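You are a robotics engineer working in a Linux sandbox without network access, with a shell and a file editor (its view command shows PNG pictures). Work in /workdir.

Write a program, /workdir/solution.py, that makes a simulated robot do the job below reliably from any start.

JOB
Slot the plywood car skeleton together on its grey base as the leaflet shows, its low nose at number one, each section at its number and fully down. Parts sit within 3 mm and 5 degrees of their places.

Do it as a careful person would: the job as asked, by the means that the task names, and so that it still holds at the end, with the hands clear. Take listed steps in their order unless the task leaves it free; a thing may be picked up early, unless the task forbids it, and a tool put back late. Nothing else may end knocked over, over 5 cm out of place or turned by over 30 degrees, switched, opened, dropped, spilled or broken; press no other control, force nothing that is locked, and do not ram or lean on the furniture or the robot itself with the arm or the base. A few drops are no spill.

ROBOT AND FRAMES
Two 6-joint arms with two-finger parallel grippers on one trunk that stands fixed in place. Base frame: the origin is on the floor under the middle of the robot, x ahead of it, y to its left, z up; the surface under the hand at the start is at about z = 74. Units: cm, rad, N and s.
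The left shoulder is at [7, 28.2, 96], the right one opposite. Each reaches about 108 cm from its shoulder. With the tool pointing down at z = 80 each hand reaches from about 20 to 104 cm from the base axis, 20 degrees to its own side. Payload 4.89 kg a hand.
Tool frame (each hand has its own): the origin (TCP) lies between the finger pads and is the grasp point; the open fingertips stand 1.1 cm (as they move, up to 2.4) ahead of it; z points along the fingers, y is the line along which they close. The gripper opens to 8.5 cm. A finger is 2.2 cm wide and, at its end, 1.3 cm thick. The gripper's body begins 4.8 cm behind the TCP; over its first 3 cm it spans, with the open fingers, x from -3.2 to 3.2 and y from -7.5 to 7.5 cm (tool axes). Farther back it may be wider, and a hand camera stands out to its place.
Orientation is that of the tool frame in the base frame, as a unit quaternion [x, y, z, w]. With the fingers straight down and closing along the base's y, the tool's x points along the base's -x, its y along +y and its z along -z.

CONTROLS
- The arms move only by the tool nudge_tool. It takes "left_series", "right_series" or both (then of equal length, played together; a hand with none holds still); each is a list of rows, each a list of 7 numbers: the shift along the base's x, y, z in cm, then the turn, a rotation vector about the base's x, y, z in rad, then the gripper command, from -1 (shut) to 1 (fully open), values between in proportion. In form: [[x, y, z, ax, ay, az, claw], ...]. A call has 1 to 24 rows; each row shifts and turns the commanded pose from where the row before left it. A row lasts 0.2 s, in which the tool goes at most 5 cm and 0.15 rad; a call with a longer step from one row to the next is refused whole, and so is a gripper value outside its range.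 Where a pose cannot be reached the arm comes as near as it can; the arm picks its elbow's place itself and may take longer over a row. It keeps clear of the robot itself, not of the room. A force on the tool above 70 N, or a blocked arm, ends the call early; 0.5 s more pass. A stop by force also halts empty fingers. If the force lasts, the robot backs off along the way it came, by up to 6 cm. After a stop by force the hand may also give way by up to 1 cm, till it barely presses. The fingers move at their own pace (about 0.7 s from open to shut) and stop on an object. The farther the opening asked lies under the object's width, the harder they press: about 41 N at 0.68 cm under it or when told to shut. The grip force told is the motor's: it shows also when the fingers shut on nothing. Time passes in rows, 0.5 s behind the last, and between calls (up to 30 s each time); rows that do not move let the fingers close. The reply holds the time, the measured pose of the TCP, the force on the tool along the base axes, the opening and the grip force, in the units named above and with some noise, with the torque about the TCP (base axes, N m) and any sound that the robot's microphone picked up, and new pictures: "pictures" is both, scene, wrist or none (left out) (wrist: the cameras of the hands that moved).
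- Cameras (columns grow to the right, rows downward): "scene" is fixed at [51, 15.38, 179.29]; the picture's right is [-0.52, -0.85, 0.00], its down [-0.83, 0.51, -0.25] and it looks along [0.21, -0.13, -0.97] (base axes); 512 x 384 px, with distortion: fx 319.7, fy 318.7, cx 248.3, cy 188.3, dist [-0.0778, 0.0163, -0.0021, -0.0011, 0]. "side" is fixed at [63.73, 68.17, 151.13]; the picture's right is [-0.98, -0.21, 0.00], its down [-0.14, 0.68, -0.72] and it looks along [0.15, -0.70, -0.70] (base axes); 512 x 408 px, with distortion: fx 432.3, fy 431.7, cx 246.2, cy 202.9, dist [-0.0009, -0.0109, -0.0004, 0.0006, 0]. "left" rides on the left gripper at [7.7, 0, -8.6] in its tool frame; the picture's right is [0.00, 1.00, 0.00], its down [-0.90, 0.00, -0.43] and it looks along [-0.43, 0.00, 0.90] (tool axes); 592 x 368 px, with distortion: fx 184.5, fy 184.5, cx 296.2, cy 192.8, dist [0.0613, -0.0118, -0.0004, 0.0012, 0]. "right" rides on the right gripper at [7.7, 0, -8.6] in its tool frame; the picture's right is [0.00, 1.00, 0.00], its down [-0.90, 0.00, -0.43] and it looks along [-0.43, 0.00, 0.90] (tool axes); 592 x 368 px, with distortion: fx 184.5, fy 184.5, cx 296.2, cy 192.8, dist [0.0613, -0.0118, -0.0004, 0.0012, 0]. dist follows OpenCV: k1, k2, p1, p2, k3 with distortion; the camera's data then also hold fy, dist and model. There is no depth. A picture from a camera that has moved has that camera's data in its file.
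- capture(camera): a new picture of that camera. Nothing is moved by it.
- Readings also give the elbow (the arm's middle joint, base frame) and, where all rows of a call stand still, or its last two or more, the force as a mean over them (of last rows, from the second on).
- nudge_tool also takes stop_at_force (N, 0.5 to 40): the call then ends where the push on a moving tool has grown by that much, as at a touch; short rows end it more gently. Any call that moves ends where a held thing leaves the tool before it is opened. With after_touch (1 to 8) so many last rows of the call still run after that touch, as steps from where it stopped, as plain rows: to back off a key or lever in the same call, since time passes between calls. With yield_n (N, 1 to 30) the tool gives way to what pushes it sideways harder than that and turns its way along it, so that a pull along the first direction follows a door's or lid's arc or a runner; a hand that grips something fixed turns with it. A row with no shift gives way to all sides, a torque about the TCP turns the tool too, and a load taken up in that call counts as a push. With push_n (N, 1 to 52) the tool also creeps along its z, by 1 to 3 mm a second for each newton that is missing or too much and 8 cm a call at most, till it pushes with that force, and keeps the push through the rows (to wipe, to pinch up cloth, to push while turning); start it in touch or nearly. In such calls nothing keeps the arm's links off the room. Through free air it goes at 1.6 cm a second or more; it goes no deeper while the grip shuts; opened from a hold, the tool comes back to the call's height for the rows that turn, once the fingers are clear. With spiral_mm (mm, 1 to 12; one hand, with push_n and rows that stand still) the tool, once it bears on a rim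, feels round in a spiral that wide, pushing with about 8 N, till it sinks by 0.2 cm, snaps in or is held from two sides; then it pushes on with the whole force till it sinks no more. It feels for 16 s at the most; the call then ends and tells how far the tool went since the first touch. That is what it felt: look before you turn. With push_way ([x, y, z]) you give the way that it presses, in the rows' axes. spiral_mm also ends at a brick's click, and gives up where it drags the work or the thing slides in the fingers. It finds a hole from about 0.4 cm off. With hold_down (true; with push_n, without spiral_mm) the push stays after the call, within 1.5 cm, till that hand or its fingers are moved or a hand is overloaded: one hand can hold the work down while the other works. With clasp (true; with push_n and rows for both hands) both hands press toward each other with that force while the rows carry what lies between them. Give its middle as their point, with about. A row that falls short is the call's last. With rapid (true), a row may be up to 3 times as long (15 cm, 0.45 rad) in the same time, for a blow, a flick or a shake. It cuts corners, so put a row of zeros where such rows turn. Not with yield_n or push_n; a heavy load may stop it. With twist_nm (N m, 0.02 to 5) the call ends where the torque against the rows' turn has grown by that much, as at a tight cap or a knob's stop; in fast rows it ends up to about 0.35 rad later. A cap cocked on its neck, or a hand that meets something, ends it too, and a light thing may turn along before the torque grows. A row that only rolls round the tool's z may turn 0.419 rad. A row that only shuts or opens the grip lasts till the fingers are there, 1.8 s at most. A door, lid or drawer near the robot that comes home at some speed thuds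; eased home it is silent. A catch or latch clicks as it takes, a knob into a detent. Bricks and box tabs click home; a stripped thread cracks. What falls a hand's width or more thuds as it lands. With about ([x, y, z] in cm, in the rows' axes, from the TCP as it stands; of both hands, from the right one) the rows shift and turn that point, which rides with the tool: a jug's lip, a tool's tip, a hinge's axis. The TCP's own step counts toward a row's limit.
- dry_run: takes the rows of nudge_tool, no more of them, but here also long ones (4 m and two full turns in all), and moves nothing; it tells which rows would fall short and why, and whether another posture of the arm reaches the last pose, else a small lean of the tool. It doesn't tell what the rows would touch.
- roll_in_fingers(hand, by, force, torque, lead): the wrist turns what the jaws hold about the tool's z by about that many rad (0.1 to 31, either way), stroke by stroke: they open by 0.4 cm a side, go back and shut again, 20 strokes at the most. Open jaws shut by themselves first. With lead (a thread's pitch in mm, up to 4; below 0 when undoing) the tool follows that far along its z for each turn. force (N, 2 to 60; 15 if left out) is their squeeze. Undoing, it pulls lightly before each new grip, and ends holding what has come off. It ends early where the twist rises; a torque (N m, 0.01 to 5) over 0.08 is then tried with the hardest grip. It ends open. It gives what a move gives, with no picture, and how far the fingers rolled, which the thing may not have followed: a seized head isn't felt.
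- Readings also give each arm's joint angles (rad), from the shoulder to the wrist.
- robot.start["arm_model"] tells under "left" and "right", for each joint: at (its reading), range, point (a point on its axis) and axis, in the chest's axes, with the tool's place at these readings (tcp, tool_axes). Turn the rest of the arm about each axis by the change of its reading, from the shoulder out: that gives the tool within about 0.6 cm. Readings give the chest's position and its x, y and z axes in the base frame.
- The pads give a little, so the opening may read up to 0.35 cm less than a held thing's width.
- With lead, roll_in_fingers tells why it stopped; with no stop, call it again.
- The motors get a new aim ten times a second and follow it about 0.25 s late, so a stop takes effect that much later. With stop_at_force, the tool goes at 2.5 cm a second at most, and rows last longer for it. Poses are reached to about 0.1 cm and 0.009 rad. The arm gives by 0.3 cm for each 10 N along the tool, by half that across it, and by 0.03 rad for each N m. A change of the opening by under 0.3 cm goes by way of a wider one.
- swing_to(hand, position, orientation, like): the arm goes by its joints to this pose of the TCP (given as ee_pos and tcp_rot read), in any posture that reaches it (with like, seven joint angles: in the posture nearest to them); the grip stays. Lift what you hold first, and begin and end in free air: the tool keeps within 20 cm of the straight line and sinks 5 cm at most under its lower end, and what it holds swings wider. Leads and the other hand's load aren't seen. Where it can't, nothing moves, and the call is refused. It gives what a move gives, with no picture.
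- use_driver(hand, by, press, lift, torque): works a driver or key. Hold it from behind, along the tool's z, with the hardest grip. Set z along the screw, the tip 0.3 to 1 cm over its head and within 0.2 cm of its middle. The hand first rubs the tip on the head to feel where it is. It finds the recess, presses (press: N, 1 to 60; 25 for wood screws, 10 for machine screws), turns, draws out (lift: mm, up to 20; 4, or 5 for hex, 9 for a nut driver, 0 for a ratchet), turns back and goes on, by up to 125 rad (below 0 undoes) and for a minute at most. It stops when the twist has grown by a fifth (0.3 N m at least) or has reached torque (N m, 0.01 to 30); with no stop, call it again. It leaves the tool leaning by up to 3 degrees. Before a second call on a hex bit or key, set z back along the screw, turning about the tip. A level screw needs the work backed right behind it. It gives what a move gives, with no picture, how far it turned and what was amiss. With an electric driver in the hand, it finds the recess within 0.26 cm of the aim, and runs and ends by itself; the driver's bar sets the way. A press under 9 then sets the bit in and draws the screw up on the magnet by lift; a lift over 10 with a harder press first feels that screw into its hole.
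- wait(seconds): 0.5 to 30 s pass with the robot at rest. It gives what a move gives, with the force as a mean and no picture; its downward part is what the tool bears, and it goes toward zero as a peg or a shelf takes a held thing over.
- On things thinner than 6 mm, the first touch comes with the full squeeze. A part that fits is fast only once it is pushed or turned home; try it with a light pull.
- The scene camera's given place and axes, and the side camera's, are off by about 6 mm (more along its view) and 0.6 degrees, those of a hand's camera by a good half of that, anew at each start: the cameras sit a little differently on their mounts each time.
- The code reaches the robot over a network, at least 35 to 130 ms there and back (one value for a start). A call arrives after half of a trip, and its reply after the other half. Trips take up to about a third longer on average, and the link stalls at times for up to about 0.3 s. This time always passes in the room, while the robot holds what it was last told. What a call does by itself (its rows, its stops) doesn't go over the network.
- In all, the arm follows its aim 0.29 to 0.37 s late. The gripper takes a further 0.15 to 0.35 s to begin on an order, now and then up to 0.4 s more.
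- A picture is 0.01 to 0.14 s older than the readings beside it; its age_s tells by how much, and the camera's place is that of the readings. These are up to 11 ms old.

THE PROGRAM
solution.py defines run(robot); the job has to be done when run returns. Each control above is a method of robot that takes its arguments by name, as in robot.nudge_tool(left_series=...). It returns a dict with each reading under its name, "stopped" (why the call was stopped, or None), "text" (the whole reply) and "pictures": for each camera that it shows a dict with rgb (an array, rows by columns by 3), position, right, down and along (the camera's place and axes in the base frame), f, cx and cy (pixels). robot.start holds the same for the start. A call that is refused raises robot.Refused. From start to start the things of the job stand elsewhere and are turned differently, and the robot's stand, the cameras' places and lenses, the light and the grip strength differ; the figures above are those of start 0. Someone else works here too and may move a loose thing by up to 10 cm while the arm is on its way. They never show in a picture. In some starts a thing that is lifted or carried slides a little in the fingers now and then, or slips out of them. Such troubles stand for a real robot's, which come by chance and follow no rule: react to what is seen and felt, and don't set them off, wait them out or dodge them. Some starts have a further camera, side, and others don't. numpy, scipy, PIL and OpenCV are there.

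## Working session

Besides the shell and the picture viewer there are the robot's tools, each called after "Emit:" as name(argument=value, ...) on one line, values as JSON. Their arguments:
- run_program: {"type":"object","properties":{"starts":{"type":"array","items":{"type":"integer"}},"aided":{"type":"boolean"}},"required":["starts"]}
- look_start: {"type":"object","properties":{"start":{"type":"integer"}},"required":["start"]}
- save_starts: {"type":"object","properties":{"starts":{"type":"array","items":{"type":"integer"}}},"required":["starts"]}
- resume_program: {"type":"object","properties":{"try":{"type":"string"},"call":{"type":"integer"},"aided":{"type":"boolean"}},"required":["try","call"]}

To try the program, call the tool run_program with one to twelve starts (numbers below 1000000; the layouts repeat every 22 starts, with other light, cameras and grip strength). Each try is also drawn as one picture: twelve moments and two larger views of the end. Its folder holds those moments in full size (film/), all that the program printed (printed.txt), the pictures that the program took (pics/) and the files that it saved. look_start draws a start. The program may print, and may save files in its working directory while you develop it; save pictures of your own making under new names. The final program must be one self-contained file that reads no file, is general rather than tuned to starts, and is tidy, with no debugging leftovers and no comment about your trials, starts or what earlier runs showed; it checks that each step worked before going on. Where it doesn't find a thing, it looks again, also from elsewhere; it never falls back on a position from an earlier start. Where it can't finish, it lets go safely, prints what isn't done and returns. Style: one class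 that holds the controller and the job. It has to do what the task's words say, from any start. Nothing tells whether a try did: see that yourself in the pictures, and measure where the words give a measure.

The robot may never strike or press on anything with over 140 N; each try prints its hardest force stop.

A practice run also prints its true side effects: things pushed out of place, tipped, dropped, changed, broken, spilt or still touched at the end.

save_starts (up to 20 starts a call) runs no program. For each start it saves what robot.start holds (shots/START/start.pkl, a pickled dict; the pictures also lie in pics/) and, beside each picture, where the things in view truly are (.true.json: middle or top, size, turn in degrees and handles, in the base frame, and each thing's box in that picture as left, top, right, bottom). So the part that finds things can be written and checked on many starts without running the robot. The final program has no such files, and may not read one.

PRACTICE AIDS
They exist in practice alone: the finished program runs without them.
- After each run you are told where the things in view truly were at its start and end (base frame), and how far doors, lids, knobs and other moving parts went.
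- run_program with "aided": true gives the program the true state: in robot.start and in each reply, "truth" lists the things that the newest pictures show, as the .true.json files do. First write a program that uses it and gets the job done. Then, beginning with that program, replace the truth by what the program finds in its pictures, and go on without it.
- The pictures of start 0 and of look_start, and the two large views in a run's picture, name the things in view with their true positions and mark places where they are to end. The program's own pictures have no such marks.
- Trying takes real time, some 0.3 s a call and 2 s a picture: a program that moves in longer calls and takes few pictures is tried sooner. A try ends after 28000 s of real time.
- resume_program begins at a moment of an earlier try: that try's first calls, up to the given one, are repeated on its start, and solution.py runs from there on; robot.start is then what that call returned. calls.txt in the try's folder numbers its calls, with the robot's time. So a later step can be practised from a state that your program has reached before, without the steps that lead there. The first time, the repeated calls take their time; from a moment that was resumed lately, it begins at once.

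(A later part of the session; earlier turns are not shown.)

```bash
cd /workdir && cat src/d_wheel.py src/e_plate.py src/f_lost.py
```

```text
# -------------------------------------------------------------------- wheels

RADIUS, HALF_TREAD, FILLET, HUB, HUB_FACE = 2.7, 0.7, 0.25, 1.81, 0.7
AXLE = np.array([0.0, 1.0, 0.0])


def support(place):
    """The height of what lies under places of the kit frame."""
    flat = np.asarray(place)[..., :2]
    on_board = ((flat > BOARD_CORNERS[0]) & (flat < BOARD_CORNERS[1])).all(-1)
    return np.where((np.abs(flat) < BASE_HALF).all(-1), 0.0, np.where(on_board, BOARD, TABLE))


def wheel_rims(eye, count):
    """Spokes' directions, and for each eye the face (1 or -1) whose rim is the outline there."""
    spokes = circle(count)[:, [0, 2, 1]]
    near = np.where(eye[..., 1:2] > 0, 1.0, -1.0)
    return spokes, near, np.where(eye @ spokes.T > RADIUS, -near, near)


def wheel_outline(eye):
    """The dark tyre with its rounded rims against the surroundings, and the light hub inside it."""
    spokes, near, face = wheel_rims(eye, 48)
    hub = edge_points(HUB * spokes + HUB_FACE * near * AXLE, np.cross(spokes, AXLE), spokes, -WOOD)
    if abs(eye[1]) < HALF_TREAD:
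        facing = spokes @ eye > RADIUS
        spokes, face = np.concatenate([spokes, spokes[facing]]), np.concatenate([face, -face[facing]])
    along, sides = np.cross(spokes, AXLE), face[:, None] * AXLE
    core = (RADIUS - FILLET) * spokes + (HALF_TREAD - FILLET) * sides
    outward = unit(np.cross(along, core - eye))
    outward *= np.sign(np.sum(outward * (spokes + sides), 1, keepdims=True))
    tyre = edge_points(core + FILLET * outward, along, outward, (1, 1, 1))
    return np.concatenate([tyre, hub]) if abs(eye[1]) - HALF_TREAD > 0.25 * norm(eye) else tyre


def wheel_scores(views, poses, plates):
    """How much the views show a wheel at each pose, from about -1 to 1."""
    axes, centres = poses[:, :3, :3], poses[:, :3, 3]
    total, weights = np.zeros(len(poses)), np.full(len(poses), 0.3)
    for view in views:
        eye = view.pose[:3, 3]
        used = look_up(view, centres)[1] & ~hidden(plates, eye, centres)
        if not used.any():
            continue
        local = np.einsum("nji,nj->ni", axes[used], eye - centres[used])
        spokes, near, face = wheel_rims(local, 10)
        sides = face[..., None] * AXLE
        rings = np.array([(RADIUS - 0.45) * spokes + 0.3 * sides, (RADIUS + 0.5) * spokes + 1.2 * sides,
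                          1.0 * spokes + HALF_TREAD * near[..., None] * AXLE])
        (tyre, around, hub), shown = look_up(view, rings @ axes[used].transpose(0, 2, 1) + centres[used, None])
        dark = np.log(tyre[..., 0] + 10)
        outline = np.clip((np.log(around[..., 0] + 10) - dark) / 0.5, -1, 1).mean(1)
        middle = np.clip((hub[..., 0] - hub[..., 2] - tyre[..., 0] + tyre[..., 2]) / 30, -1, 1).mean(1)
        facing = np.clip(2 * np.abs(unit(local)[:, 1]) - 0.4, 0, 1)
        brown = np.clip((tyre[..., 0] - tyre[..., 2]) / (tyre[..., 0] + 10) / 0.4, 0, 1).mean(1)
        weight = shown.all((0, 2)) * np.clip(view.focal[0] / norm(local, axis=1) / 4, 0, 1.5)
        total[used] += weight * ((outline + facing * middle) / (1 + facing) - 0.5 * brown)
        weights[used] += weight
    return total / weights


def find_wheels(views, kit, plates, middle=(14.0, 7.0), reach=(26.5, 46.0)):
    """Poses of what may be standing or lying wheels, in a part of the kit frame."""
    grid = lattice(*(np.arange(at - far, at + far, 0.5) for at, far in zip(middle, reach)))
    grid[..., 2] = support(grid)
    standing = [shift(z=RADIUS) @ turn("z", yaw) for yaw in range(0, 180, 15)]
    wheels = []
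    for stances, tyre in ((standing, [(0, 0, 2 * RADIUS - 0.5)]),
                          ([shift(z=HALF_TREAD) @ turn("x", 90)], 2.25 * circle(6) + 1.2 * UP)):
        points, total, weights = carry(kit, grid[:, :, None] + tyre), 0.0, 0.3
        for view in views:
            colours, shown = look_up(view, points)
            shown &= ~hidden(plates, view.pose[:3, 3], points)
            darkness = np.clip(np.log(np.percentile(view.image[::4, ::4, 0], 80) / (colours[..., 0] + 1)), 0, 1.5)
            total, weights = total + np.sum(darkness * shown, -1), weights + shown.sum(-1)
        darkness = total / weights
        dark = (darkness > 0.4) & (darkness > cv2.dilate(darkness, np.ones((7, 7))) - 0.15)
        places = grid[dark][np.argsort(-darkness[dark])[:2500]]
        poses = (kit @ np.reshape([shift(*place) for place in places], (-1, 1, 4, 4)) @ stances).reshape(-1, 4, 4)
        scores = wheel_scores(views, poses, plates)
        for _ in range(8):
            if scores.max(initial=0) > 0.25:
                wheels.append(poses[scores.argmax()])
                scores[norm(poses[:, :2, 3] - wheels[-1][:2, 3], axis=1) < 2.6] = 0
    return wheels


def fit_wheel(views, guess, slack=1.0, tilt=0.03):
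    """A wheel's pose fitted to the views, and the best share of its outline that fits in one."""
    def pose(params):
        return shift(*params[:3]) @ spun(guess, params[3:] - (params[3:] @ guess[:3, 1]) * guess[:3, 1])

    params, shares = fit_edges(views, wheel_outline, lambda params, view: inv(view.pose) @ pose(params),
                               (slack, slack, 0.5, tilt, tilt, 0.3), (slack, 0.6, 0.4, 0.3, 0.2))
    return pose(params), shares.max()


# -------------------------------------------------------------------- plates

HALF_PLY, HALF_BAND = 0.2, 2.2
CUT_EDGE, FACE = np.array([245.0, 215.0, 150.0]), np.array([170.0, 135.0, 85.0])
ROOF = np.array([(17, 4.6), (15.9, 5.8), (13.15, 6.75), (12.05, 7.0), (8.95, 7.75), (7.85, 8.2), (4.75, 10.2),
                 (3.65, 10.65), (0.55, 11.6), (-0.55, 11.75), (-3.65, 11.55), (-4.75, 11.4), (-7.85, 10.8),
                 (-8.95, 10.45), (-12.05, 9.2), (-13.15, 8.8), (-16.1, 7.6), (-16.99, 5.0)])
SLOT_FLOOR, SLOT_DEPTH, GAUGE = 4.0, 2.8, 3.0
# For each section: half its width, its height, its belt line, half its roof, and whether it has wheel arches.
SECTIONS = [(6.7, 5.6, 4.0, 5.4, True), (7.1, 6.6, 5.0, 5.7, True), (7.2, 9.3, 5.4, 4.8, False),
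            (7.3, 10.6, 5.4, 4.8, False), (7.2, 10.3, 5.4, 4.8, False), (7.1, 9.5, 5.4, 4.8, True),
            (6.8, 7.8, 5.4, 4.8, True)]


def make_plate(name, corners, top, colour=None, station=None):
    """A plate from its corners (counter-clockwise) and its top line (by falling x)."""
    points, along = [], []
    for start, end in zip(np.array(corners), np.roll(corners, -1, 0)):
        count = int(norm(end - start) / 0.4)
        points += [start + (end - start) * (k + 1) / (count + 1) for k in range(count)]
        along += [unit(end - start)] * count
    points, along = (np.insert(values, 1, 0.0, axis=1) for values in (points, along))
    outward = np.cross(along, -AXLE)
    xs, tops = np.array(top)[::-1].T
    crest = (outward[:, 2] > 0.6) & (points[:, 2] > np.interp(points[:, 0], xs, tops) - 0.1)
    face = lattice(np.arange(xs[0], xs[-1], 0.15), np.arange(0, tops.max(), 0.15))[..., [0, 2, 1]]
    return SimpleNamespace(name=name, colour=colour, station=station, xs=xs, tops=tops, feet=0 * xs, half=HALF_PLY,
                           points=points, along=along, outward=outward, crest=crest,
                           face=face[face[..., 2] < np.interp(face[..., 0], xs, tops)], pose=None, placed=False)


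def make_profile(name):
    corners = [(-17, 0), (17, 0)]
    for x, height in ROOF:
        slots = STATIONS[np.abs(STATIONS - x) < 0.6]
        cut = [(s + 0.23 * np.sign(x - s), z) for s in slots for z in (height - 0.8, SLOT_FLOOR)]
        corners += [(x, height)] + cut if np.all(x > slots) else cut[::-1] + [(x, height)]
    return make_plate(name, corners, ROOF)


def make_section(number):
    width, height, belt, roof, arched = SECTIONS[number - 1]
    notch = [(GAUGE + side * half, z) for side in (-1, 1)
             for half, z in [(0.5, 0), (0.23, 0.7), (0.23, SLOT_DEPTH)][::-side]]
    sill = [(5.3, 0), (5.3, 3.8), (width, 3.8)] if arched else [(width - 0.5, 0), (width, 1.2)]
    top = [(width, belt), (width - 0.3, belt + 0.6), (roof, height - 0.45), (0.7 * roof, height)]

    def mirrored(half):
        return half + [(-x, z) for x, z in half[::-1]]

    return make_plate(f"section {number}", mirrored(notch + sill + top), mirrored(top),
                      NUMBER_COLOURS[number - 1], STATIONS[number - 1])


def plate_outline(plate, eye):
    """The outline of a plate against whatever lies behind it."""
    facing = np.sum((eye - plate.points) * plate.outward, 1) > 0
    face = np.where(facing, -HALF_PLY, HALF_PLY) * np.sign(eye[1])
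    return edge_points(plate.points + face[:, None] * AXLE, plate.along, plate.outward)


def crest_colours(plate):
    colours = np.tile(CUT_EDGE, (plate.crest.sum(), 1))
    if plate.colour is not None:
        colours[np.abs(plate.points[plate.crest, 0]) < HALF_BAND] = plate.colour
    return colours


def crest_outline(plate, eye):
    """The rims of a standing plate's light top edge, and the ends of its band or of its teeth."""
    points, along = plate.points[plate.crest], plate.along[plate.crest]
    seen = np.sum(unit(eye - points) * plate.outward[plate.crest], 1) > 0.3
    edges = [edge_points(points + HALF_PLY * side, along, side, FACE - crest_colours(plate))[seen]
             for side in (AXLE, -AXLE)]
    for side in (1, -1):
        ends = np.full(3, side * HALF_BAND) if plate.colour is not None else STATIONS - side * 0.55
        step = CUT_EDGE - plate.colour if plate.colour is not None else FACE - CUT_EDGE
        across = np.c_[ends, np.linspace(-0.08, 0.08, len(ends)), np.interp(ends, plate.xs, plate.tops)]
        edges.append(edge_points(across, AXLE, (side, 0, 0), step))
    return np.concatenate(edges)


def crest_scores(views, plate, poses):
    """How much the views show the plate's top edge, and its colour, at each pose: about 0 to 1."""
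    points, expected = plate.points[plate.crest], crest_colours(plate)
    band = (expected != CUT_EDGE).any(1)
    lines = np.array([points, points + 0.5 * AXLE, points - 0.5 * AXLE])
    total, weight = 0.0, 0.5
    for view in views:
        colours, shown = look_up(view, np.einsum("nij,lkj->lnki", poses[:, :3, :3], lines) + poses[:, None, :3, 3])
        ridge = np.clip(np.sum((colours[0] - colours[1:]) * unit(expected - FACE), -1) / 50, -1, 1).mean((0, 2))
        if band.any():
            change = colours[0][:, band].mean(1) - colours[0][:, ~band].mean(1)
            ridge = 0.5 * ridge + 0.5 * np.clip(1 - norm(change - (plate.colour - CUT_EDGE), axis=1)
                                                / norm(plate.colour - CUT_EDGE), -0.5, 1)
        share = shown.all(0).mean(1) > 0.8
        total, weight = total + share * ridge, weight + share
    return total / weight


def fit_standing(views, plate, guess, reach=0.4):
    """A standing plate's pose fitted to its top edge, and the best share of it that fits in a view."""
    def pose(params):
        return guess @ shift(params[0], params[1]) @ twist(params[2] * UP)

    params, shares = fit_edges(views, lambda eye: crest_outline(plate, eye),
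                               lambda params, view: inv(view.pose) @ pose(params),
                               (0.7, 0.3, 0.03), (reach, 0.3, 0.2, 0.15))
    return pose(params), shares.max()


def fit_facing(view, plate, guess, search):
    """A plate's pose within its own plane, from a view of its face, and the share of its outline that fits."""
    if search:
        grain = 0.15
        xs, zs = np.arange(-search - 18, search + 18, grain), np.arange(-search - 1, search + 13, grain)
        sheet = lattice(xs, zs)[..., [0, 2, 1]]
        cells = np.round((plate.points[:, ::2] + (18, 1)) / grain).astype(int)
        kernels = np.zeros((2, int(36 / grain), int(14 / grain)), np.float32)
        kernels[:, cells[:, 0], cells[:, 1]] = np.abs(plate.outward[:, ::2].T)
        matches = []
        for angle in np.arange(-8, 8.1, 1.0) * search:
            frame = guess @ shift(z=plate.tops.max()) @ turn("y", angle) @ shift(z=-plate.tops.max())
            colours, shown = look_up(view, carry(frame, sheet))
            colours, shown = cv2.GaussianBlur(colours, None, 1), cv2.erode(shown.astype(np.uint8), np.ones((7, 7)))
            rises = [np.minimum(norm(rise, axis=2), 12) * shown for rise in np.gradient(colours, axis=(0, 1))]
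            scores = sum(cv2.matchTemplate(rise.astype(np.float32), kernel, cv2.TM_CCORR)
                         for rise, kernel in zip(rises, kernels))
            i, j = np.unravel_index(scores.argmax(), scores.shape)
            matches.append((scores[i, j], frame @ shift(i * grain - search, 0, j * grain - search)))
        guess = max(matches, key=lambda match: match[0])[1]

    def pose(params):
        return guess @ shift(params[0], 0, params[1]) @ twist(params[2] * AXLE)

    params, shares = fit_edges([view], lambda eye: plate_outline(plate, eye),
                               lambda params, view: inv(view.pose) @ pose(params), (0.5, 0.5, 0.1), (0.4, 0.3, 0.2, 0.2))
    return pose(params), shares[0]


# -------------------------------------------------------------------- solids

CAR_X = 1.0
POCKETS = [(CAR_X + x, y) for x in (6.4, -6.4) for y in (10.5, -10.5)]
WHEEL_HOLDERS = [(x, -26.0) for x in (-5.0, 3.0, 11.0, 19.0)]
PROFILE_HOLDERS = (15.1, 20.6)
SECTION_HOLDERS = [(-7.0 + 4.7 * k, 29.0) for k in range(7)]
LENGTHWISE = turn("z", 90)


def block(pose, half_length, half, height):
    return SimpleNamespace(pose=pose, xs=np.array([-half_length, half_length]), tops=np.full(2, height), half=half)


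def fixtures(kit):
    """The forks, stops, pockets and holders on the base and on the board."""
    places = [(CAR_X + side * GAUGE, y, length, 0.8, 2.6) for side in (1, -1)
              for y, length in ((16.0, 2.3), (-2.2, 1.0), (-16.0, 2.3))]
    places += [(x, y, 2.1, 1.15, 0.8) for x, y in POCKETS]
    places += [(x, y, 2.1, 1.15, BOARD + 0.8) for x, y in WHEEL_HOLDERS]
    places += [(x, y, 1.8, 0.8, BOARD + 2.6) for x in PROFILE_HOLDERS for y in (11, -11)]
    places += [(x, y, 2.3, 0.8, BOARD + 1.6) for x, y in SECTION_HOLDERS]
    places += [(0.0, 0.0, BASE_HALF[1] + 0.7, BASE_HALF[0] + 0.7, 0.0)]
    return [block(kit @ shift(x, y) @ LENGTHWISE, *size) for x, y, *size in places]


def wheel_solid(pose):
    if abs(pose[2, 1]) > 0.5:
        return block(shift(*pose[:3, 3]), RADIUS, RADIUS, HALF_TREAD)
    xs = np.linspace(-RADIUS, RADIUS, 13)
    upright = shift(*pose[:3, 3]) @ twist(np.arctan2(-pose[0, 1], pose[1, 1]) * UP)
    return SimpleNamespace(pose=upright, xs=xs, tops=np.sqrt(np.abs(RADIUS ** 2 - xs ** 2)), half=HALF_TREAD)


def gaps(solid, points):
    """About how far each point is from a solid that stands on the table."""
    x, y, z = np.moveaxis(carry(inv(solid.pose), points), -1, 0)
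    return np.maximum(np.maximum(np.abs(x) - solid.xs[-1], np.abs(y) - solid.half),
                      0.85 * (z - np.interp(x, solid.xs, solid.tops)))


def hidden(plates, eye, points):
    """Whether one of the plates stands between the eye and each point."""
    covered = np.zeros(points.shape[:-1], bool)
    for plate in plates:
        start, ends = carry(inv(plate.pose), eye), carry(inv(plate.pose), points)
        part = start[1] / (start[1] - ends[..., 1] + 1e-9)
        x, _, z = np.moveaxis(start + part[..., None] * (ends - start), -1, 0)
        covered |= (part > 0) & (part < 1) & (np.abs(x) < plate.xs[-1]) & (z < np.interp(x, plate.xs, plate.tops))
    return covered


def past(view, plates, pose):
    """The view without the parts that plates in front of a pose cover."""
    covered = np.zeros(view.free.shape, np.uint8)
    for plate in plates:
        if np.prod(carry(inv(plate.pose), [view.pose[:3, 3], pose[:3, 3]])[:, 1]) < 0:
            rim = np.concatenate([plate.points + side * 0.3 * AXLE for side in (1, -1)]) + 0.2 * np.tile(plate.outward, (2, 1))
            outline = pixels(view, carry(inv(view.pose) @ plate.pose, rim))
            cv2.fillConvexPoly(covered, cv2.convexHull(outline.astype(np.int32)), 1)
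    return SimpleNamespace(**{**vars(view), "free": view.free * (1 - covered)})


# ------------------------------------------------- finding a plate in any pose

GRAIN = 0.35
DISC_DROP, DISC_RADIUS = 1.3, 0.9


def edge_tensors(view):
    """For each pixel a tensor T, such that t T t is high where an edge along the direction t shows there."""
    logs = cv2.GaussianBlur(np.log(view.image + 20), None, 0.7)
    rises = np.gradient(logs, axis=1) + 1j * np.gradient(logs, axis=0)
    doubled = np.sum(rises ** 2, 2)
    strength, angle = np.sqrt(np.abs(doubled)).astype(np.float32), np.angle(doubled) / 2
    weight = np.clip(strength / 0.05 - 0.3, 0, 1) * (strength / (cv2.dilate(strength, np.ones((3, 3))) + 1e-6)) ** 4
    rows, columns = np.indices(angle.shape)
    rays = unit(np.dstack([(np.dstack([columns, rows]) - view.centre) / view.focal, np.ones_like(angle)]))
    across = unit(np.cross(rays, np.dstack([-np.sin(angle), np.cos(angle), 0 * angle])))
    along, across = np.cross(across, rays) @ view.pose[:3, :3].T, across @ view.pose[:3, :3].T
    tensors = (weight * view.free)[..., None] * (pair_products(along) - pair_products(across))
    return cv2.GaussianBlur(tensors.astype(np.float32), None, 1.0)


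def pair_products(vectors):
    """The products of the parts of vectors, scaled so that two such rows multiply to the squared dot product."""
    return np.concatenate([vectors ** 2, 2 ** 0.5 * vectors * np.roll(vectors, 1, -1)], -1)


def disc_likeness(view, colour):
    """For each pixel, how much it looks like a small patch of a colour on plywood."""
    logs = np.log(view.image + 20)
    wanted = np.log(colour + 20) - np.log(CUT_EDGE + 20)
    change = cv2.GaussianBlur(logs, None, 1.5) - np.log(cv2.medianBlur(view.image.astype(np.uint8), 25) + 20.0)
    miss = change - 0.8 * wanted
    scale = np.hypot(norm(chroma(wanted)), 0.3 * wanted.mean())
    return np.clip(1 - np.hypot(norm(chroma(miss), axis=2), 0.3 * miss.mean(2)) / scale / 0.8, 0, 1).astype(np.float32)


def evidence(views, plates, colour, cells):
    """What the views show in each cell that the known plates do not explain: edge tensors, and the colour."""
    rims = np.concatenate([carry(plate.pose, plate.points) for plate in plates] + [np.zeros((0, 3))])
    total, count = np.zeros(cells.shape[:-1] + (7,), np.float32), np.full(cells.shape[:-1], 2.0, np.float32)
    for view in views:
        fresh = SimpleNamespace(**{**vars(view), "free": view.free * (depth_map(view, rims, 5) == FAR)})
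        patches = 0 * view.free if colour is None else disc_likeness(view, colour)
        local = carry(inv(view.pose), cells).astype(np.float32)
        places = pixels(view, local)
        shown = in_sight(fresh, places, norm(local, axis=-1))
        total[shown] += sample(np.dstack([edge_tensors(fresh), patches]), places[shown])
        count += shown
    return total / count[..., None]


def fit_plate(views, plate, guess, slack=0.6):
    """A plate's pose fitted in all respects, and the share of its shown outline that fits in each view."""
    middle = shift(z=plate.tops.max() / 2)

    def pose(params):
        return guess @ middle @ nudged(params) @ inv(middle)

    params, shares = fit_edges(views, lambda eye: plate_outline(plate, eye), lambda params, view: inv(view.pose) @ pose(params),
                               (slack, slack, slack, 0.15 * slack, 0.1 * slack, 0.1 * slack), (slack, 0.4, 0.3, 0.2, 0.2))
    return pose(params), shares


def search_plate(views, plate, plates, cells, blocked, guess, shifts, turns):
    """Likely poses of a plate within a grid of cells, the best first.

    Poses are drawn around the guess (shifts and turns give their spread, along the base's
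    axes and about the plate's own) and then climb up the evidence.
    """
    random = np.random.default_rng(0)
    field = evidence(views, plates, plate.colour, cells)
    anchor = (plate.tops.max() / 2 if plate.colour is None else plate.tops.max() - DISC_DROP) * UP
    every = len(plate.points) // 70
    points, along = plate.points[::every] - anchor, plate.along[::every]

    def scores(table, axes, places):
        def at(spots):
            index = np.round((spots - cells[0, 0, 0]) / GRAIN).astype(np.int32)
            return table[np.ravel_multi_index(np.moveaxis(index, -1, 0), blocked.shape, mode="clip")]

        frames = axes.transpose(0, 2, 1)
        tensors = at(points @ frames + places[:, None])[..., :6]
        return np.einsum("nkc,nkc->n", tensors, pair_products(along @ frames)) / len(points) + 0.3 * at(places)[:, 6]

    chance = np.exp(-0.5 * np.sum(((cells - carry(guess, anchor)) / shifts) ** 2, -1)) * ~blocked
    chance = (chance * (1.0 if plate.colour is None else field[..., 6] ** 4 + 1e-12)).ravel()
    places = cells.reshape(-1, 3)[random.choice(len(chance), 60000, p=chance / chance.sum())]
    axes = guess[:3, :3] @ Rotation.from_euler("xyz", random.normal(0, turns, (len(places), 3))).as_matrix()
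    sway = 1 / np.array([plate.tops.max() / 2, plate.xs[-1], plate.xs[-1]])
    for blur, count, rounds in ((0.8, 2000, 40), (0.45, 500, 50), (0.2, 150, 60)):
        table = gaussian_filter(field, (blur / GRAIN,) * 3 + (0,)) * (1 + 3 * blur)
        table[blocked, :3] = -0.5
        table = table.reshape(-1, 7)
        best = np.concatenate([scores(table, axes[k:k + 5000], places[k:k + 5000]) for k in range(0, len(axes), 5000)])
        kept = np.argsort(-best)[:count]
        axes, places, best = axes[kept], places[kept], best[kept]
        for _ in range(rounds):
            steps = random.normal(0, blur, (count, 6)) * (random.random((count, 6)) < 0.5)
            tried = axes @ Rotation.from_rotvec(1.3 * sway * steps[:, 3:]).as_matrix(), places + steps[:, :3]
            gains = scores(table, *tried)
            better = gains > best
            axes[better], places[better], best[better] = tried[0][better], tried[1][better], gains[better]
    poses = np.tile(np.eye(4), (count, 1, 1))
    poses[:, :3, :3], poses[:, :3, 3] = axes, places - axes @ anchor
    distinct = []
    for pose in poses[np.argsort(-best)]:
        if all(misfit(plate, pose, other) > 1.0 for other in distinct):
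            distinct.append(pose)
    return distinct


def misfit(plate, pose, other):
    """How far apart the outlines of a plate are at two poses, at the most; a section may face either way."""
    flips = (0,) if plate.colour is None else (0, 180)
    return min(norm(carry(pose, plate.points) - carry(other @ turn("z", flip), plate.points), axis=1).max() for flip in flips)


def cell_grid(low, high):
    return np.stack(np.meshgrid(*(np.arange(a, b, GRAIN) for a, b in zip(low, high)), indexing="ij"), -1)
```

```bash
cd /workdir && cat src/g_plan.py
```

```text
# ------------------------------------------------------------ choosing grips

PLY_GAPE, WHEEL_GAPE, WHEEL_RELEASE = 1.1, 7.2, 6.3


def clearance(kit, solids, pose, opening):
    """The least gap between the hand at a pose and the table or the solids on it."""
    points, room = gripper_points(opening)
    points = carry(pose, points)
    low = points[:, 2] < kit[2, 3] + 14
    points, room = points[low], room[low]
    if not low.any():
        return 2.0
    local = carry(inv(kit), points)
    least = np.min(local[:, 2] - support(local) + 0.25 - room)
    for solid in solids:
        if norm(solid.pose[:2, 3] - pose[:2, 3]) < solid.xs[-1] + 25:
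            least = min(least, np.min(gaps(solid, points) - room))
    return least


def reach_cost(arm, pose):
    spare = min(posture(arm, pose)[0], posture(arm, shift(z=2) @ pose)[0])
    return np.inf if spare < 0.1 else 1.5 * max(0.0, 3.0 - spare)


def room_cost(gap, wanted):
    return np.inf if gap < 0.08 else 6 * max(0.0, 1 - gap / wanted) ** 2


def turn_cost(arm, start, end):
    return 0.1 * abs(posture(arm, start)[1] - posture(arm, end)[1])


def cheapest(options, further_cost):
    """The option of least cost among (cost, option) pairs, when a further cost is added to each."""
    best = np.inf, None
    for cost, option in sorted(options, key=lambda pair: pair[0]):
        if cost >= best[0]:
            break
        best = min(best, (cost + further_cost(option), option), key=lambda pair: pair[0])
    return best


def plate_grips(plate):
    """Ways to pinch a standing plate from above: their costs and the tool's poses in its frame."""
    places = (0, -1.5, 1.5, -4.5, 4.5) if plate.colour is not None else np.arange(-14.7, 14.8, 4.2)
    for x, lean, flip, depth in product(places, range(-60, 61, 10), (0, 180), (2.2, 1.6, 1.0)):
        tip = shift(x, 0, np.interp(x, plate.xs, plate.tops) - depth)
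        yield (0.25 * abs(x) + abs(lean) / 25 + (2.2 - depth) ** 2,
               tip @ turn("y", lean) @ turn("z", flip) @ DOWN @ shift(z=-fingertips(2 * HALF_PLY)))


def plan_plate(arms, kit, solids, plate, goals):
    """The best hand, grip and goal for bringing a standing plate to its place, or None."""
    options = []
    for (cost, grip), hand in product(plate_grips(plate), HANDS):
        for slant in (0, 1.5, 3):
            toward = np.sign(carry(inv(plate.pose), arms[hand].shoulder)[1])
            pick = spun(plate.pose @ grip, -toward * np.radians(slant) * plate.pose[:3, 0])
            picking = cost + 3 * slant + reach_cost(arms[hand], pick)
            if picking < np.inf:
                options += [(picking + reach_cost(arms[hand], goal @ grip) + turn_cost(arms[hand], pick, goal @ grip),
                             SimpleNamespace(hand=hand, grip=grip, pick=pick, goal=goal)) for goal in goals]

    def crowding(plan):
        placed = SimpleNamespace(**{**vars(plate), "pose": plan.goal})
        return sum(room_cost(clearance(kit, solids + [own], pose, PLY_GAPE), 0.35)
                   for own, pose in ((plate, plan.pick), (placed, plan.goal @ plan.grip)))

    return cheapest(options, crowding)[1]


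def wheel_grips(lying):
    """Ways to take a wheel across its tread: their costs and the tool's poses in its frame."""
    for flip in (90, -90):
        straight = turn("z", flip) @ DOWN
        if lying:
            for pitch, side in product((40, 50, 60, 70), (1, -1)):
                leaning = turn("x", side * pitch) @ straight
                corners = carry(leaning, [(x, 0, fingertips(2 * RADIUS)) for x in (1.1, -1.1)])
                lowest = corners[np.argmax(side * corners[:, 1])]
                yield 1 + pitch / 40, shift(*(0.5 * side * AXLE - lowest)) @ leaning
        else:
            for pitch, back in product(range(-40, 41, 10), (0.4, 1.1)):
                yield abs(pitch) / 25 + back, turn("x", pitch) @ straight @ shift(z=-back)


def wheel_approach(arm, kit, solids, plates, wheel, grip, gape):
    """The cost of the best way to bring a grip onto a wheel at rest, and the wheel's frame for it."""
    lying = abs(wheel[2, 1]) > 0.5
    rolls = [(0, roll) for roll in range(0, 360, 20)] if lying else [(abs(r) / 12, r) for r in (0, -10, 10, -20, 20)]
    frames = [(cost, wheel @ turn("y", roll)) for cost, roll in rolls]

    def crowding(frame):
        pose = frame @ grip
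        blind = hidden(plates, carry(pose, CAMERA_PLACE) + 6 * UP, wheel[:3, 3])
        return blind + room_cost(min(clearance(kit, solids, pose, width) for width in (gape, 2 * RADIUS)), 0.7)

    return cheapest([(cost + reach_cost(arm, frame @ grip), frame) for cost, frame in frames], crowding)


def plan_seating(arm, kit, solids, plates, seat, grip):
    """The cost of the best way to seat a wheel that is held with a grip, and the wheel's frame for it."""
    return min((wheel_approach(arm, kit, solids, plates, seat @ turn("z", flip), grip, WHEEL_RELEASE)
                for flip in (0, 180)), key=lambda pair: pair[0])


def plan_wheel(arms, kit, solids, plates, wheels, seat):
    """The best wheel, hand and grip for filling a seat, or None."""
    seatings = {}

    def complete(plan):
        if plan.kind not in seatings:
            seatings[plan.kind] = plan_seating(arms[plan.hand], kit, solids, plates, seat, plan.grip)[0]
        if seatings[plan.kind] == np.inf:
            return np.inf
        others = [wheel_solid(wheel) for wheel in wheels if wheel is not plan.wheel]
        picking, plan.frame = wheel_approach(arms[plan.hand], kit, solids + others, plates, plan.wheel, plan.grip, WHEEL_GAPE)
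        return picking + seatings[plan.kind]

    options = []
    for wheel, hand in product(wheels, HANDS):
        lying = abs(wheel[2, 1]) > 0.5
        far = norm(wheel[:2, 3] - seat[:2, 3]) / 100 + max(0.0, -SIDE[hand] * wheel[1, 3]) / 50
        options += [(cost + far, SimpleNamespace(wheel=wheel, hand=hand, grip=grip, kind=(hand, lying, index)))
                    for index, (cost, grip) in enumerate(wheel_grips(lying))]
    return cheapest(options, complete)[1]
```

```bash
cd /workdir && cat src/h_job.py
```

```text
# ------------------------------------------------------------------- the job

SAFE_LEVEL = 13.8
ATTEMPTS = 6
STILL = np.zeros(6)


def base_lookouts(hand):
    """Where a hand's camera views the base from: place in the kit frame, yaw and pitch."""
    side = SIDE[hand]
    return [((-2, 26 * side, 22), -90 * side, 40), ((-3, 11 * side, 24), -90 * side, 0), ((-8, 6 * side, 22), 0, 0),
            ((-4, -5 * side, 23), 90 * side, 0), ((-22, 0, 18), 0, 40)]


RACK_LOOKOUTS = [((7, 42, 22), -90, 15), ((-6, 29, 26), 0, 10)]
WHEEL_LOOKOUTS = [((-4, 0, 23), 0, 40), ((-8, -28, 30), 0, 5), ((6, -26, 28), 0, 20), ((8, -48, 28), 90, 20)]


class SkeletonBuilder:
    """Drives both arms and builds the car. A step that goes wrong raises RuntimeError and is tried anew."""

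    def __init__(self, robot):
        self.robot, self.readings = robot, robot.start
        chest = np.array(robot.start["chest position"])
        self.arms = {hand: arm_geometry(robot.start["arm_model"][hand], chest) for hand in HANDS}
        self.gapes = dict.fromkeys(HANDS, FULL_OPENING)
        self.loads = dict.fromkeys(HANDS)
        self.kit, self.mounts = shift(z=BASE_TOP), {}
        self.profiles = [make_profile("the far side profile"), make_profile("the near side profile")]
        self.sections = [make_section(number) for number in range(1, len(SECTIONS) + 1)]
        self.loose, self.seated = [], {}

    # moving

    def pose(self, hand):
        pose = shift(*self.readings[hand + "_ee_pos"])
        pose[:3, :3] = Rotation.from_quat(self.readings[hand + "_tcp_rot"]).as_matrix()
        return pose

    def opening(self, hand):
        return self.readings[hand + "_opening"]

    def play(self, hand, steps, **guard):
        """Runs steps (a shift and a turn each) and tells whether they ended at a touch."""
        claw = 2 * self.gapes[hand] / FULL_OPENING - 1
        rows = [np.append(np.round(step, 4), claw).tolist() for step in steps]
        for first in range(0, len(rows), 24):
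            self.readings = self.robot.nudge_tool(**{hand + "_series": rows[first:first + 24]}, **guard)
            stopped = self.readings["stopped"]
            if stopped and "as much as was asked" in stopped:
                return True
            if stopped:
                raise RuntimeError(stopped)
        return False

    def follow(self, hand, poses, **guard):
        poses = [self.pose(hand)] + poses
        steps = [np.append(end[:3, 3] - start[:3, 3], rotvec(end @ inv(start))) for start, end in zip(poses, poses[1:])]
        rows = [step / count for step in steps
                for count in [int(max(norm(step[:3]) / 4.95, norm(step[3:]) / 0.148)) + 1] for _ in range(count)]
        return self.play(hand, rows + [STILL], **guard)

    def slide(self, hand, way, pace=1.0, **guard):
        """Shifts a hand without turning it."""
        count = int(norm(way) / pace) + 1
        return self.play(hand, [np.append(np.divide(way, count), np.zeros(3))] * count, **guard)

    def set_fingers(self, hand, gape):
        if gape != self.gapes[hand]:
            self.gapes[hand] = gape
            self.play(hand, [STILL])

    def raised(self, hand, pose):
        """The pose lifted until the hand and its load clear everything on the table."""
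        lowest = carry(pose, gripper_points(self.gapes[hand])[0])[:, 2].min()
        if load := self.loads[hand]:
            lowest = min(lowest, carry(pose @ load.held, load.points)[:, 2].min())
        return within_reach(self.arms[hand], shift(z=max(self.kit[2, 3] + SAFE_LEVEL - lowest, 0.0)) @ pose)

    def travel(self, hand, target, gape=None):
        """Goes up, and over everything on the table to a pose at or above the target."""
        arm, start = self.arms[hand], self.pose(hand)
        step = 3.0 if self.loads[hand] else 4.5
        top = self.raised(hand, start)
        way = [within_reach(arm, pose) for pose in between(arm, start, shift(z=top[2, 3] - start[2, 3]) @ start, step)]
        if gape not in (None, self.gapes[hand]):
            if top[2, 3] > start[2, 3] + 0.5:
                self.follow(hand, way)
            way, self.gapes[hand] = [], gape
        way += [self.raised(hand, pose) for pose in between(arm, top, self.raised(hand, target), step, 0.14)]
        self.follow(hand, way)

    def park(self, hand):
        place = shift(52, 46 * SIDE[hand], 102) @ DOWN
        if SIDE[hand] * self.pose(hand)[1, 3] < 44 or self.pose(hand)[0, 3] > 54:
            self.travel(hand, place, None if self.loads[hand] else FULL_OPENING)

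    def make_room(self, hand, poses):
        """Parks the other hand unless it is well clear of the poses on its own side."""
        ends = (0, 0, 0), (0, 0, -24)
        idle = np.max(SIDE[hand] * carry(self.pose(OTHER[hand]), ends)[:, 1])
        if min(np.min(SIDE[hand] * carry(pose, ends)[:, 1]) for pose in poses) < idle + 13:
            self.park(OTHER[hand])

    def settle(self, hand, target, point, tolerance=0.07):
        """Brings the hand to a pose nearby, minding most where a point of the tool frame ends."""
        for _ in range(3):
            if norm(rotvec(target @ inv(self.pose(hand)))) < 0.011:
                break
            self.follow(hand, between(self.arms[hand], self.pose(hand), target, 1.0, 0.05))
        for _ in range(4):
            miss = carry(target, point) - carry(self.pose(hand), point)
            if norm(miss[:2]) < tolerance and abs(miss[2]) < 0.2 + tolerance:
                break
            self.slide(hand, miss)

    def lower(self, hand, target, point, stride=8.0, pace=0.5):
        """Goes down over a pose in stages until it is there or touches; returns the height left."""
        height = carry(self.pose(hand), point)[2] - carry(target, point)[2]
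        for left in [*np.arange(2.8, height - 0.8, stride)[::-1], 0.0]:
            stage = within_reach(self.arms[hand], shift(z=left) @ target)
            if self.slide(hand, carry(stage, point) - carry(self.pose(hand), point), pace, stop_at_force=5):
                break
        return carry(self.pose(hand), point)[2] - carry(target, point)[2]

    def feel_down(self, hand, goal, height):
        """Eases a load down to a height over its goal, giving way to what it meets; returns the height left."""
        point, way = self.loads[hand].held[:3, 3], np.zeros(3)
        for _ in range(12):
            left = carry(self.pose(hand), point)[2] - goal[2, 3] - height
            if left < 0.06:
                break
            way[2] = -min(0.3, left)
            self.play(hand, [np.append(way, np.zeros(3)), STILL, STILL])
            force = np.array(self.readings[hand + "_mean force"])
            torque = 100 * np.array(self.readings[hand + "_ft_torque"]) - np.cross(self.pose(hand)[:3, :3] @ point, force)
            tipping = torque @ goal[:3, 1]
            _log('      feel', force, torque, (inv(goal) @ self.pose(hand) @ self.loads[hand].held)[:3, 3])
            way = np.clip(0.04 * np.sign(force) * np.maximum(np.abs(force) - 0.4, 0), -0.12, 0.12)
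            way += 0.1 * np.sign(tipping) * (abs(tipping) > 25) * goal[:3, 0]
            if force[2] > 10:
                break
            if abs(tipping) > 45:
                self.slide(hand, way * (1, 1, 0) + 0.3 * UP)
                way = np.zeros(3)
        return carry(self.pose(hand), point)[2] - goal[2, 3] - height

    def grasp(self, hand, target, point, width):
        """Lowers the open fingers over a thing and shuts them on it."""
        if self.lower(hand, target, point) > 0.4:
            raise RuntimeError("the fingers met something on their way down")
        gape = self.gapes[hand]
        self.set_fingers(hand, 0.0)
        if not width * 0.9 - 0.2 < self.opening(hand) < width + 0.3:
            self.set_fingers(hand, gape)
            raise RuntimeError("the fingers did not close on it")

    def release(self, hand, gape, rise):
        self.set_fingers(hand, gape)
        self.loads[hand] = None
        self.slide(hand, rise * UP, 1.5)

    def holder(self):
        """The hand that holds something, if any."""
        for hand in HANDS:
            if self.loads[hand] and self.opening(hand) < 0.15:
                self.loads[hand] = None
        return next((hand for hand in HANDS if self.loads[hand]), None)

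    # looking

    def look(self, camera):
        picture = self.robot.capture(camera=camera)["pictures"][camera]
        view = make_view(camera, picture, self.opening(camera) if camera in HANDS else None)
        view.pose = view.pose @ self.mounts.get(camera, np.eye(4))
        return view

    def look_from(self, hand, lookouts):
        self.park(OTHER[hand])
        views = []
        for lookout in lookouts:
            self.travel(hand, self.kit @ tool_pose(*lookout), FULL_OPENING)
            views.append(self.look(hand))
        return views

    def standing(self):
        return [plate for plate in self.profiles + self.sections if plate.pose is not None]

    def solids(self, without=None):
        return (fixtures(self.kit) + [plate for plate in self.standing() if plate is not without]
                + [wheel_solid(wheel) for wheel in self.seated.values()])

    def find_base(self):
        """Finds the base, and with its help how each camera truly sits; returns the views taken."""
        for hand in HANDS:
            self.park(hand)
        views = [self.look("scene")]
        score, self.kit = match_base(views[0], shift(75, 0, BASE_TOP), 45, range(0, 360, 5), 0.6)
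        if score < 0.6:
            raise RuntimeError("the base was not found")
        views += self.look_from("left", base_lookouts("left")[::-1] + RACK_LOOKOUTS)
        views += self.look_from("right", base_lookouts("right") + WHEEL_LOOKOUTS)
        rough = match_base(views[3], self.kit, 4, range(-4, 5), 0.2)[1]
        self.kit, self.mounts, shares = calibrate(views[:6] + views[8:13], rough)
        if np.median(shares) < 0.6:
            raise RuntimeError("the base could not be measured")
        for view in views:
            view.pose = view.pose @ self.mounts[view.camera]
        return views

    def find_plate(self, plate, views, holders):
        """Looks for a plate in holders of the rack."""
        yaws = (90, -90) if plate.colour is None else (90,)
        poses = np.array([self.kit @ shift(x + dx, y + dy, BOARD) @ turn("z", yaw) for x, y in holders
                          for dx in (-0.2, 0, 0.2) for dy in np.arange(-4, 4.1, 0.5) for yaw in yaws])
        scores = crest_scores(views, plate, poses)
        plate.pose, share = fit_standing(views, plate, poses[scores.argmax()])

    def find_loose_wheels(self, views):
        plates = self.standing()
        fits = [fit_wheel([past(view, plates, pose) for view in views], pose)
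                for pose in self.loose + find_wheels(views, self.kit, plates)]
        self.loose = []
        for pose, share in sorted(fits, key=lambda fit: -fit[1]):
            if share > 0.75 and all(norm(pose[:3, 3] - other[:3, 3]) > 2.5 for other in [*self.seated.values(), *self.loose]):
                self.loose.append(pose)

    def survey(self):
        views = self.find_base()
        for profile, x in zip(self.profiles, PROFILE_HOLDERS):
            self.find_plate(profile, views[1:], [(x, 0.0)])
        for section in self.sections:
            self.find_plate(section, views[6:8], SECTION_HOLDERS)
        self.find_loose_wheels(views)

    # plates

    def plate_goals(self, plate):
        if plate.colour is None:
            return [self.kit @ shift(CAR_X + (GAUGE if plate is self.profiles[0] else -GAUGE)) @ LENGTHWISE]
        return [self.kit @ shift(CAR_X, plate.station, SLOT_FLOOR - SLOT_DEPTH) @ turn("z", yaw) for yaw in (0, 180)]

    def take_plate(self, plate):
        """Pinches a standing plate and lifts it."""
        solids = self.solids(plate) + [wheel_solid(wheel) for wheel in self.loose]
        plan = plan_plate(self.arms, self.kit, solids, plate, self.plate_goals(plate))
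        if plan is None:
            raise RuntimeError("it is out of reach")
        hand, pick, tips = plan.hand, inv(plate.pose) @ plan.pick, (0, 0, fingertips(PLY_GAPE))
        self.make_room(hand, [plan.pick, plan.goal @ plan.grip])
        self.travel(hand, plan.pick, PLY_GAPE)
        pose, share = fit_standing([self.look(hand)], plate, plate.pose)
        if share < 0.5:
            raise RuntimeError("it was not where it had been")
        self.settle(hand, self.raised(hand, pose @ pick), tips, 0.4)
        self.grasp(hand, pose @ pick, tips, 2 * HALF_PLY)
        held = inv(plan.grip)
        held[:3, 3] = (inv(self.pose(hand)) @ pose)[:3, 3] * (1, 0, 1)
        self.loads[hand] = SimpleNamespace(held=held, points=plate.points, goal=inv(self.kit) @ plan.goal)
        plate.pose = None
        self.slide(hand, 2.8 * UP, 1.0)

    def watch_plate(self, hand, plate, search):
        """Measures with the other hand's camera how a plate sits in a hand; returns the plate's pose."""
        load = self.loads[hand]
        pose, share = fit_facing(self.look(OTHER[hand]), plate, self.pose(hand) @ load.held, search)
        if share < 0.45 and search:
            raise RuntimeError("it could not be seen in the hand")
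        load.held = inv(self.pose(hand)) @ pose
        return pose

    def place_plate(self, plate):
        if not self.holder():
            self.take_plate(plate)
        hand = self.holder()
        load = self.loads[hand]
        goal = self.kit @ load.goal
        x, y, _ = load.goal[:3, 3]
        if plate.colour is None:
            lookout, mouth = ((x - 27, 0, 20), 0, 50), 2.6
        else:
            lookout = (x, y - 28 * SIDE[hand], 20), 90 * SIDE[hand], 50
            mouth = np.interp(y - 0.55 * np.sign(y + 1), self.profiles[0].xs, self.profiles[0].tops) - load.goal[2, 3]
        self.travel(hand, goal @ inv(load.held))
        self.travel(OTHER[hand], self.kit @ tool_pose(*lookout), FULL_OPENING)
        self.watch_plate(hand, plate, 2.0)
        entry = shift(z=mouth + 0.5) @ goal
        self.settle(hand, self.raised(hand, goal @ inv(load.held)), load.held[:3, 3], 0.4)
        if self.lower(hand, entry @ inv(load.held), load.held[:3, 3]) > 0.4:
            raise RuntimeError("it met something on its way down")
        self.watch_plate(hand, plate, 0.8)
        self.settle(hand, entry @ inv(load.held), load.held[:3, 3])
        if plate.colour is None and self.feel_down(hand, goal, 1.6) > 0.2:
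            raise RuntimeError("it did not pass the stops")
        for _ in range(3):
            left = self.lower(hand, goal @ inv(load.held), load.held[:3, 3], 3.0, 0.4)
            if left < 0.2 or self.feel_down(hand, goal, max(left - 1.0, 0.0)) > 0.3:
                break
        if self.watch_plate(hand, plate, 0.8 * (plate.colour is None))[2, 3] > goal[2, 3] + 0.25:
            raise RuntimeError("it did not go down")
        self.release(hand, PLY_GAPE, 3.0)
        plate.pose, plate.placed = goal, True
        self.look(hand), self.look(OTHER[hand])

    # wheels

    def sight_wheel(self, hand, wheel, slack):
        pose, share = fit_wheel([past(self.look(hand), self.standing(), wheel)], wheel, slack)
        if share < 0.6:
            raise RuntimeError("the wheel was not where it had been")
        return pose

    def take_wheel(self, seat):
        plan = plan_wheel(self.arms, self.kit, self.solids(), self.standing(), self.loose, seat)
        if plan is None:
            raise RuntimeError("no wheel is within reach")
        hand, grip, hub = plan.hand, plan.grip, inv(plan.grip)[:3, 3]
        self.make_room(hand, [plan.frame @ grip, seat @ grip])
        self.travel(hand, plan.frame @ grip, WHEEL_GAPE)
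        wheel = self.sight_wheel(hand, plan.frame, 1.0)
        self.settle(hand, self.raised(hand, wheel @ grip), hub, 0.6)
        if self.slide(hand, carry(shift(z=5) @ wheel @ grip, hub) - carry(self.pose(hand), hub), 0.5, stop_at_force=5):
            raise RuntimeError("the fingers met something on their way down")
        wheel = self.sight_wheel(hand, wheel, 0.6)
        self.settle(hand, shift(z=5) @ wheel @ grip, hub, 0.25)
        self.grasp(hand, wheel @ grip, hub, 2 * RADIUS)
        self.loads[hand] = SimpleNamespace(held=inv(grip), points=RADIUS * circle(12)[:, [0, 2, 1]])
        self.loose = [other for other in self.loose if other is not plan.wheel]

    def watch_wheel(self, hand):
        """Measures with its own camera how a wheel sits in a hand."""
        wheel = self.pose(hand) @ self.loads[hand].held
        wheel, share = fit_wheel([past(self.look(hand), self.standing(), wheel)], wheel, 0.8, 0.15)
        if share > 0.7:
            self.loads[hand].held = inv(self.pose(hand)) @ wheel

    def place_wheel(self, pocket):
        seat = self.kit @ shift(*pocket, RADIUS) @ LENGTHWISE
        if not self.holder():
            self.take_wheel(seat)
        hand = self.holder()
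        load = self.loads[hand]
        solids = self.solids() + [wheel_solid(wheel) for wheel in self.loose]
        goal = plan_seating(self.arms[hand], self.kit, solids, self.standing(), seat, inv(load.held))[1]
        if goal is None:
            raise RuntimeError("the wheel cannot be seated as it is held")
        self.travel(hand, goal @ inv(load.held))
        self.watch_wheel(hand)
        self.settle(hand, self.raised(hand, goal @ inv(load.held)), load.held[:3, 3], 0.3)
        if self.lower(hand, shift(z=1.2) @ goal @ inv(load.held), load.held[:3, 3], 12.0) > 0.4:
            raise RuntimeError("the wheel met something on its way down")
        self.watch_wheel(hand)
        self.settle(hand, shift(z=1.2) @ goal @ inv(load.held), load.held[:3, 3], 0.1)
        if self.feel_down(hand, goal, 0.0) > 0.25:
            raise RuntimeError("the wheel did not go down")
        self.release(hand, WHEEL_RELEASE, 4.0)
        self.seated[pocket] = self.sight_wheel(hand, goal, 0.6)

    # the whole

    def attempt(self, step, part):
        for _ in range(ATTEMPTS):
            try:
                step(part)
                return True
            except RuntimeError:
                hand = self.holder()
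                for each in HANDS:
                    self.travel(each, self.pose(each))
                if not hand and step == self.place_wheel:
                    self.find_loose_wheels(self.look_from("right", WHEEL_LOOKOUTS) + self.look_from("left", RACK_LOOKOUTS[1:]))
                elif not hand and part.pose is None:
                    _fallen(self, part)
                    views = self.look_from("left", RACK_LOOKOUTS + [((8, 0, 28), 0, 10)])
                    self.find_plate(part, views, SECTION_HOLDERS if part.colour is not None else [(x, 0.0) for x in PROFILE_HOLDERS[part is self.profiles[1]:][:1]])
                    if crest_scores(views, part, part.pose[None])[0] < 0.45:
                        part.pose = None
                        return False
        return False

    def build(self):
        self.survey()
        if not all(self.attempt(self.place_plate, profile) for profile in self.profiles):
            return
        if len(self.loose) < len(POCKETS):
            self.find_loose_wheels(self.look_from("right", WHEEL_LOOKOUTS))
        for pocket in POCKETS:
            self.attempt(self.place_wheel, pocket)
        for section in self.sections:
            self.attempt(self.place_plate, section)
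        for hand in HANDS:
            self.park(hand)


def run(robot):
    SkeletonBuilder(robot).build()
```

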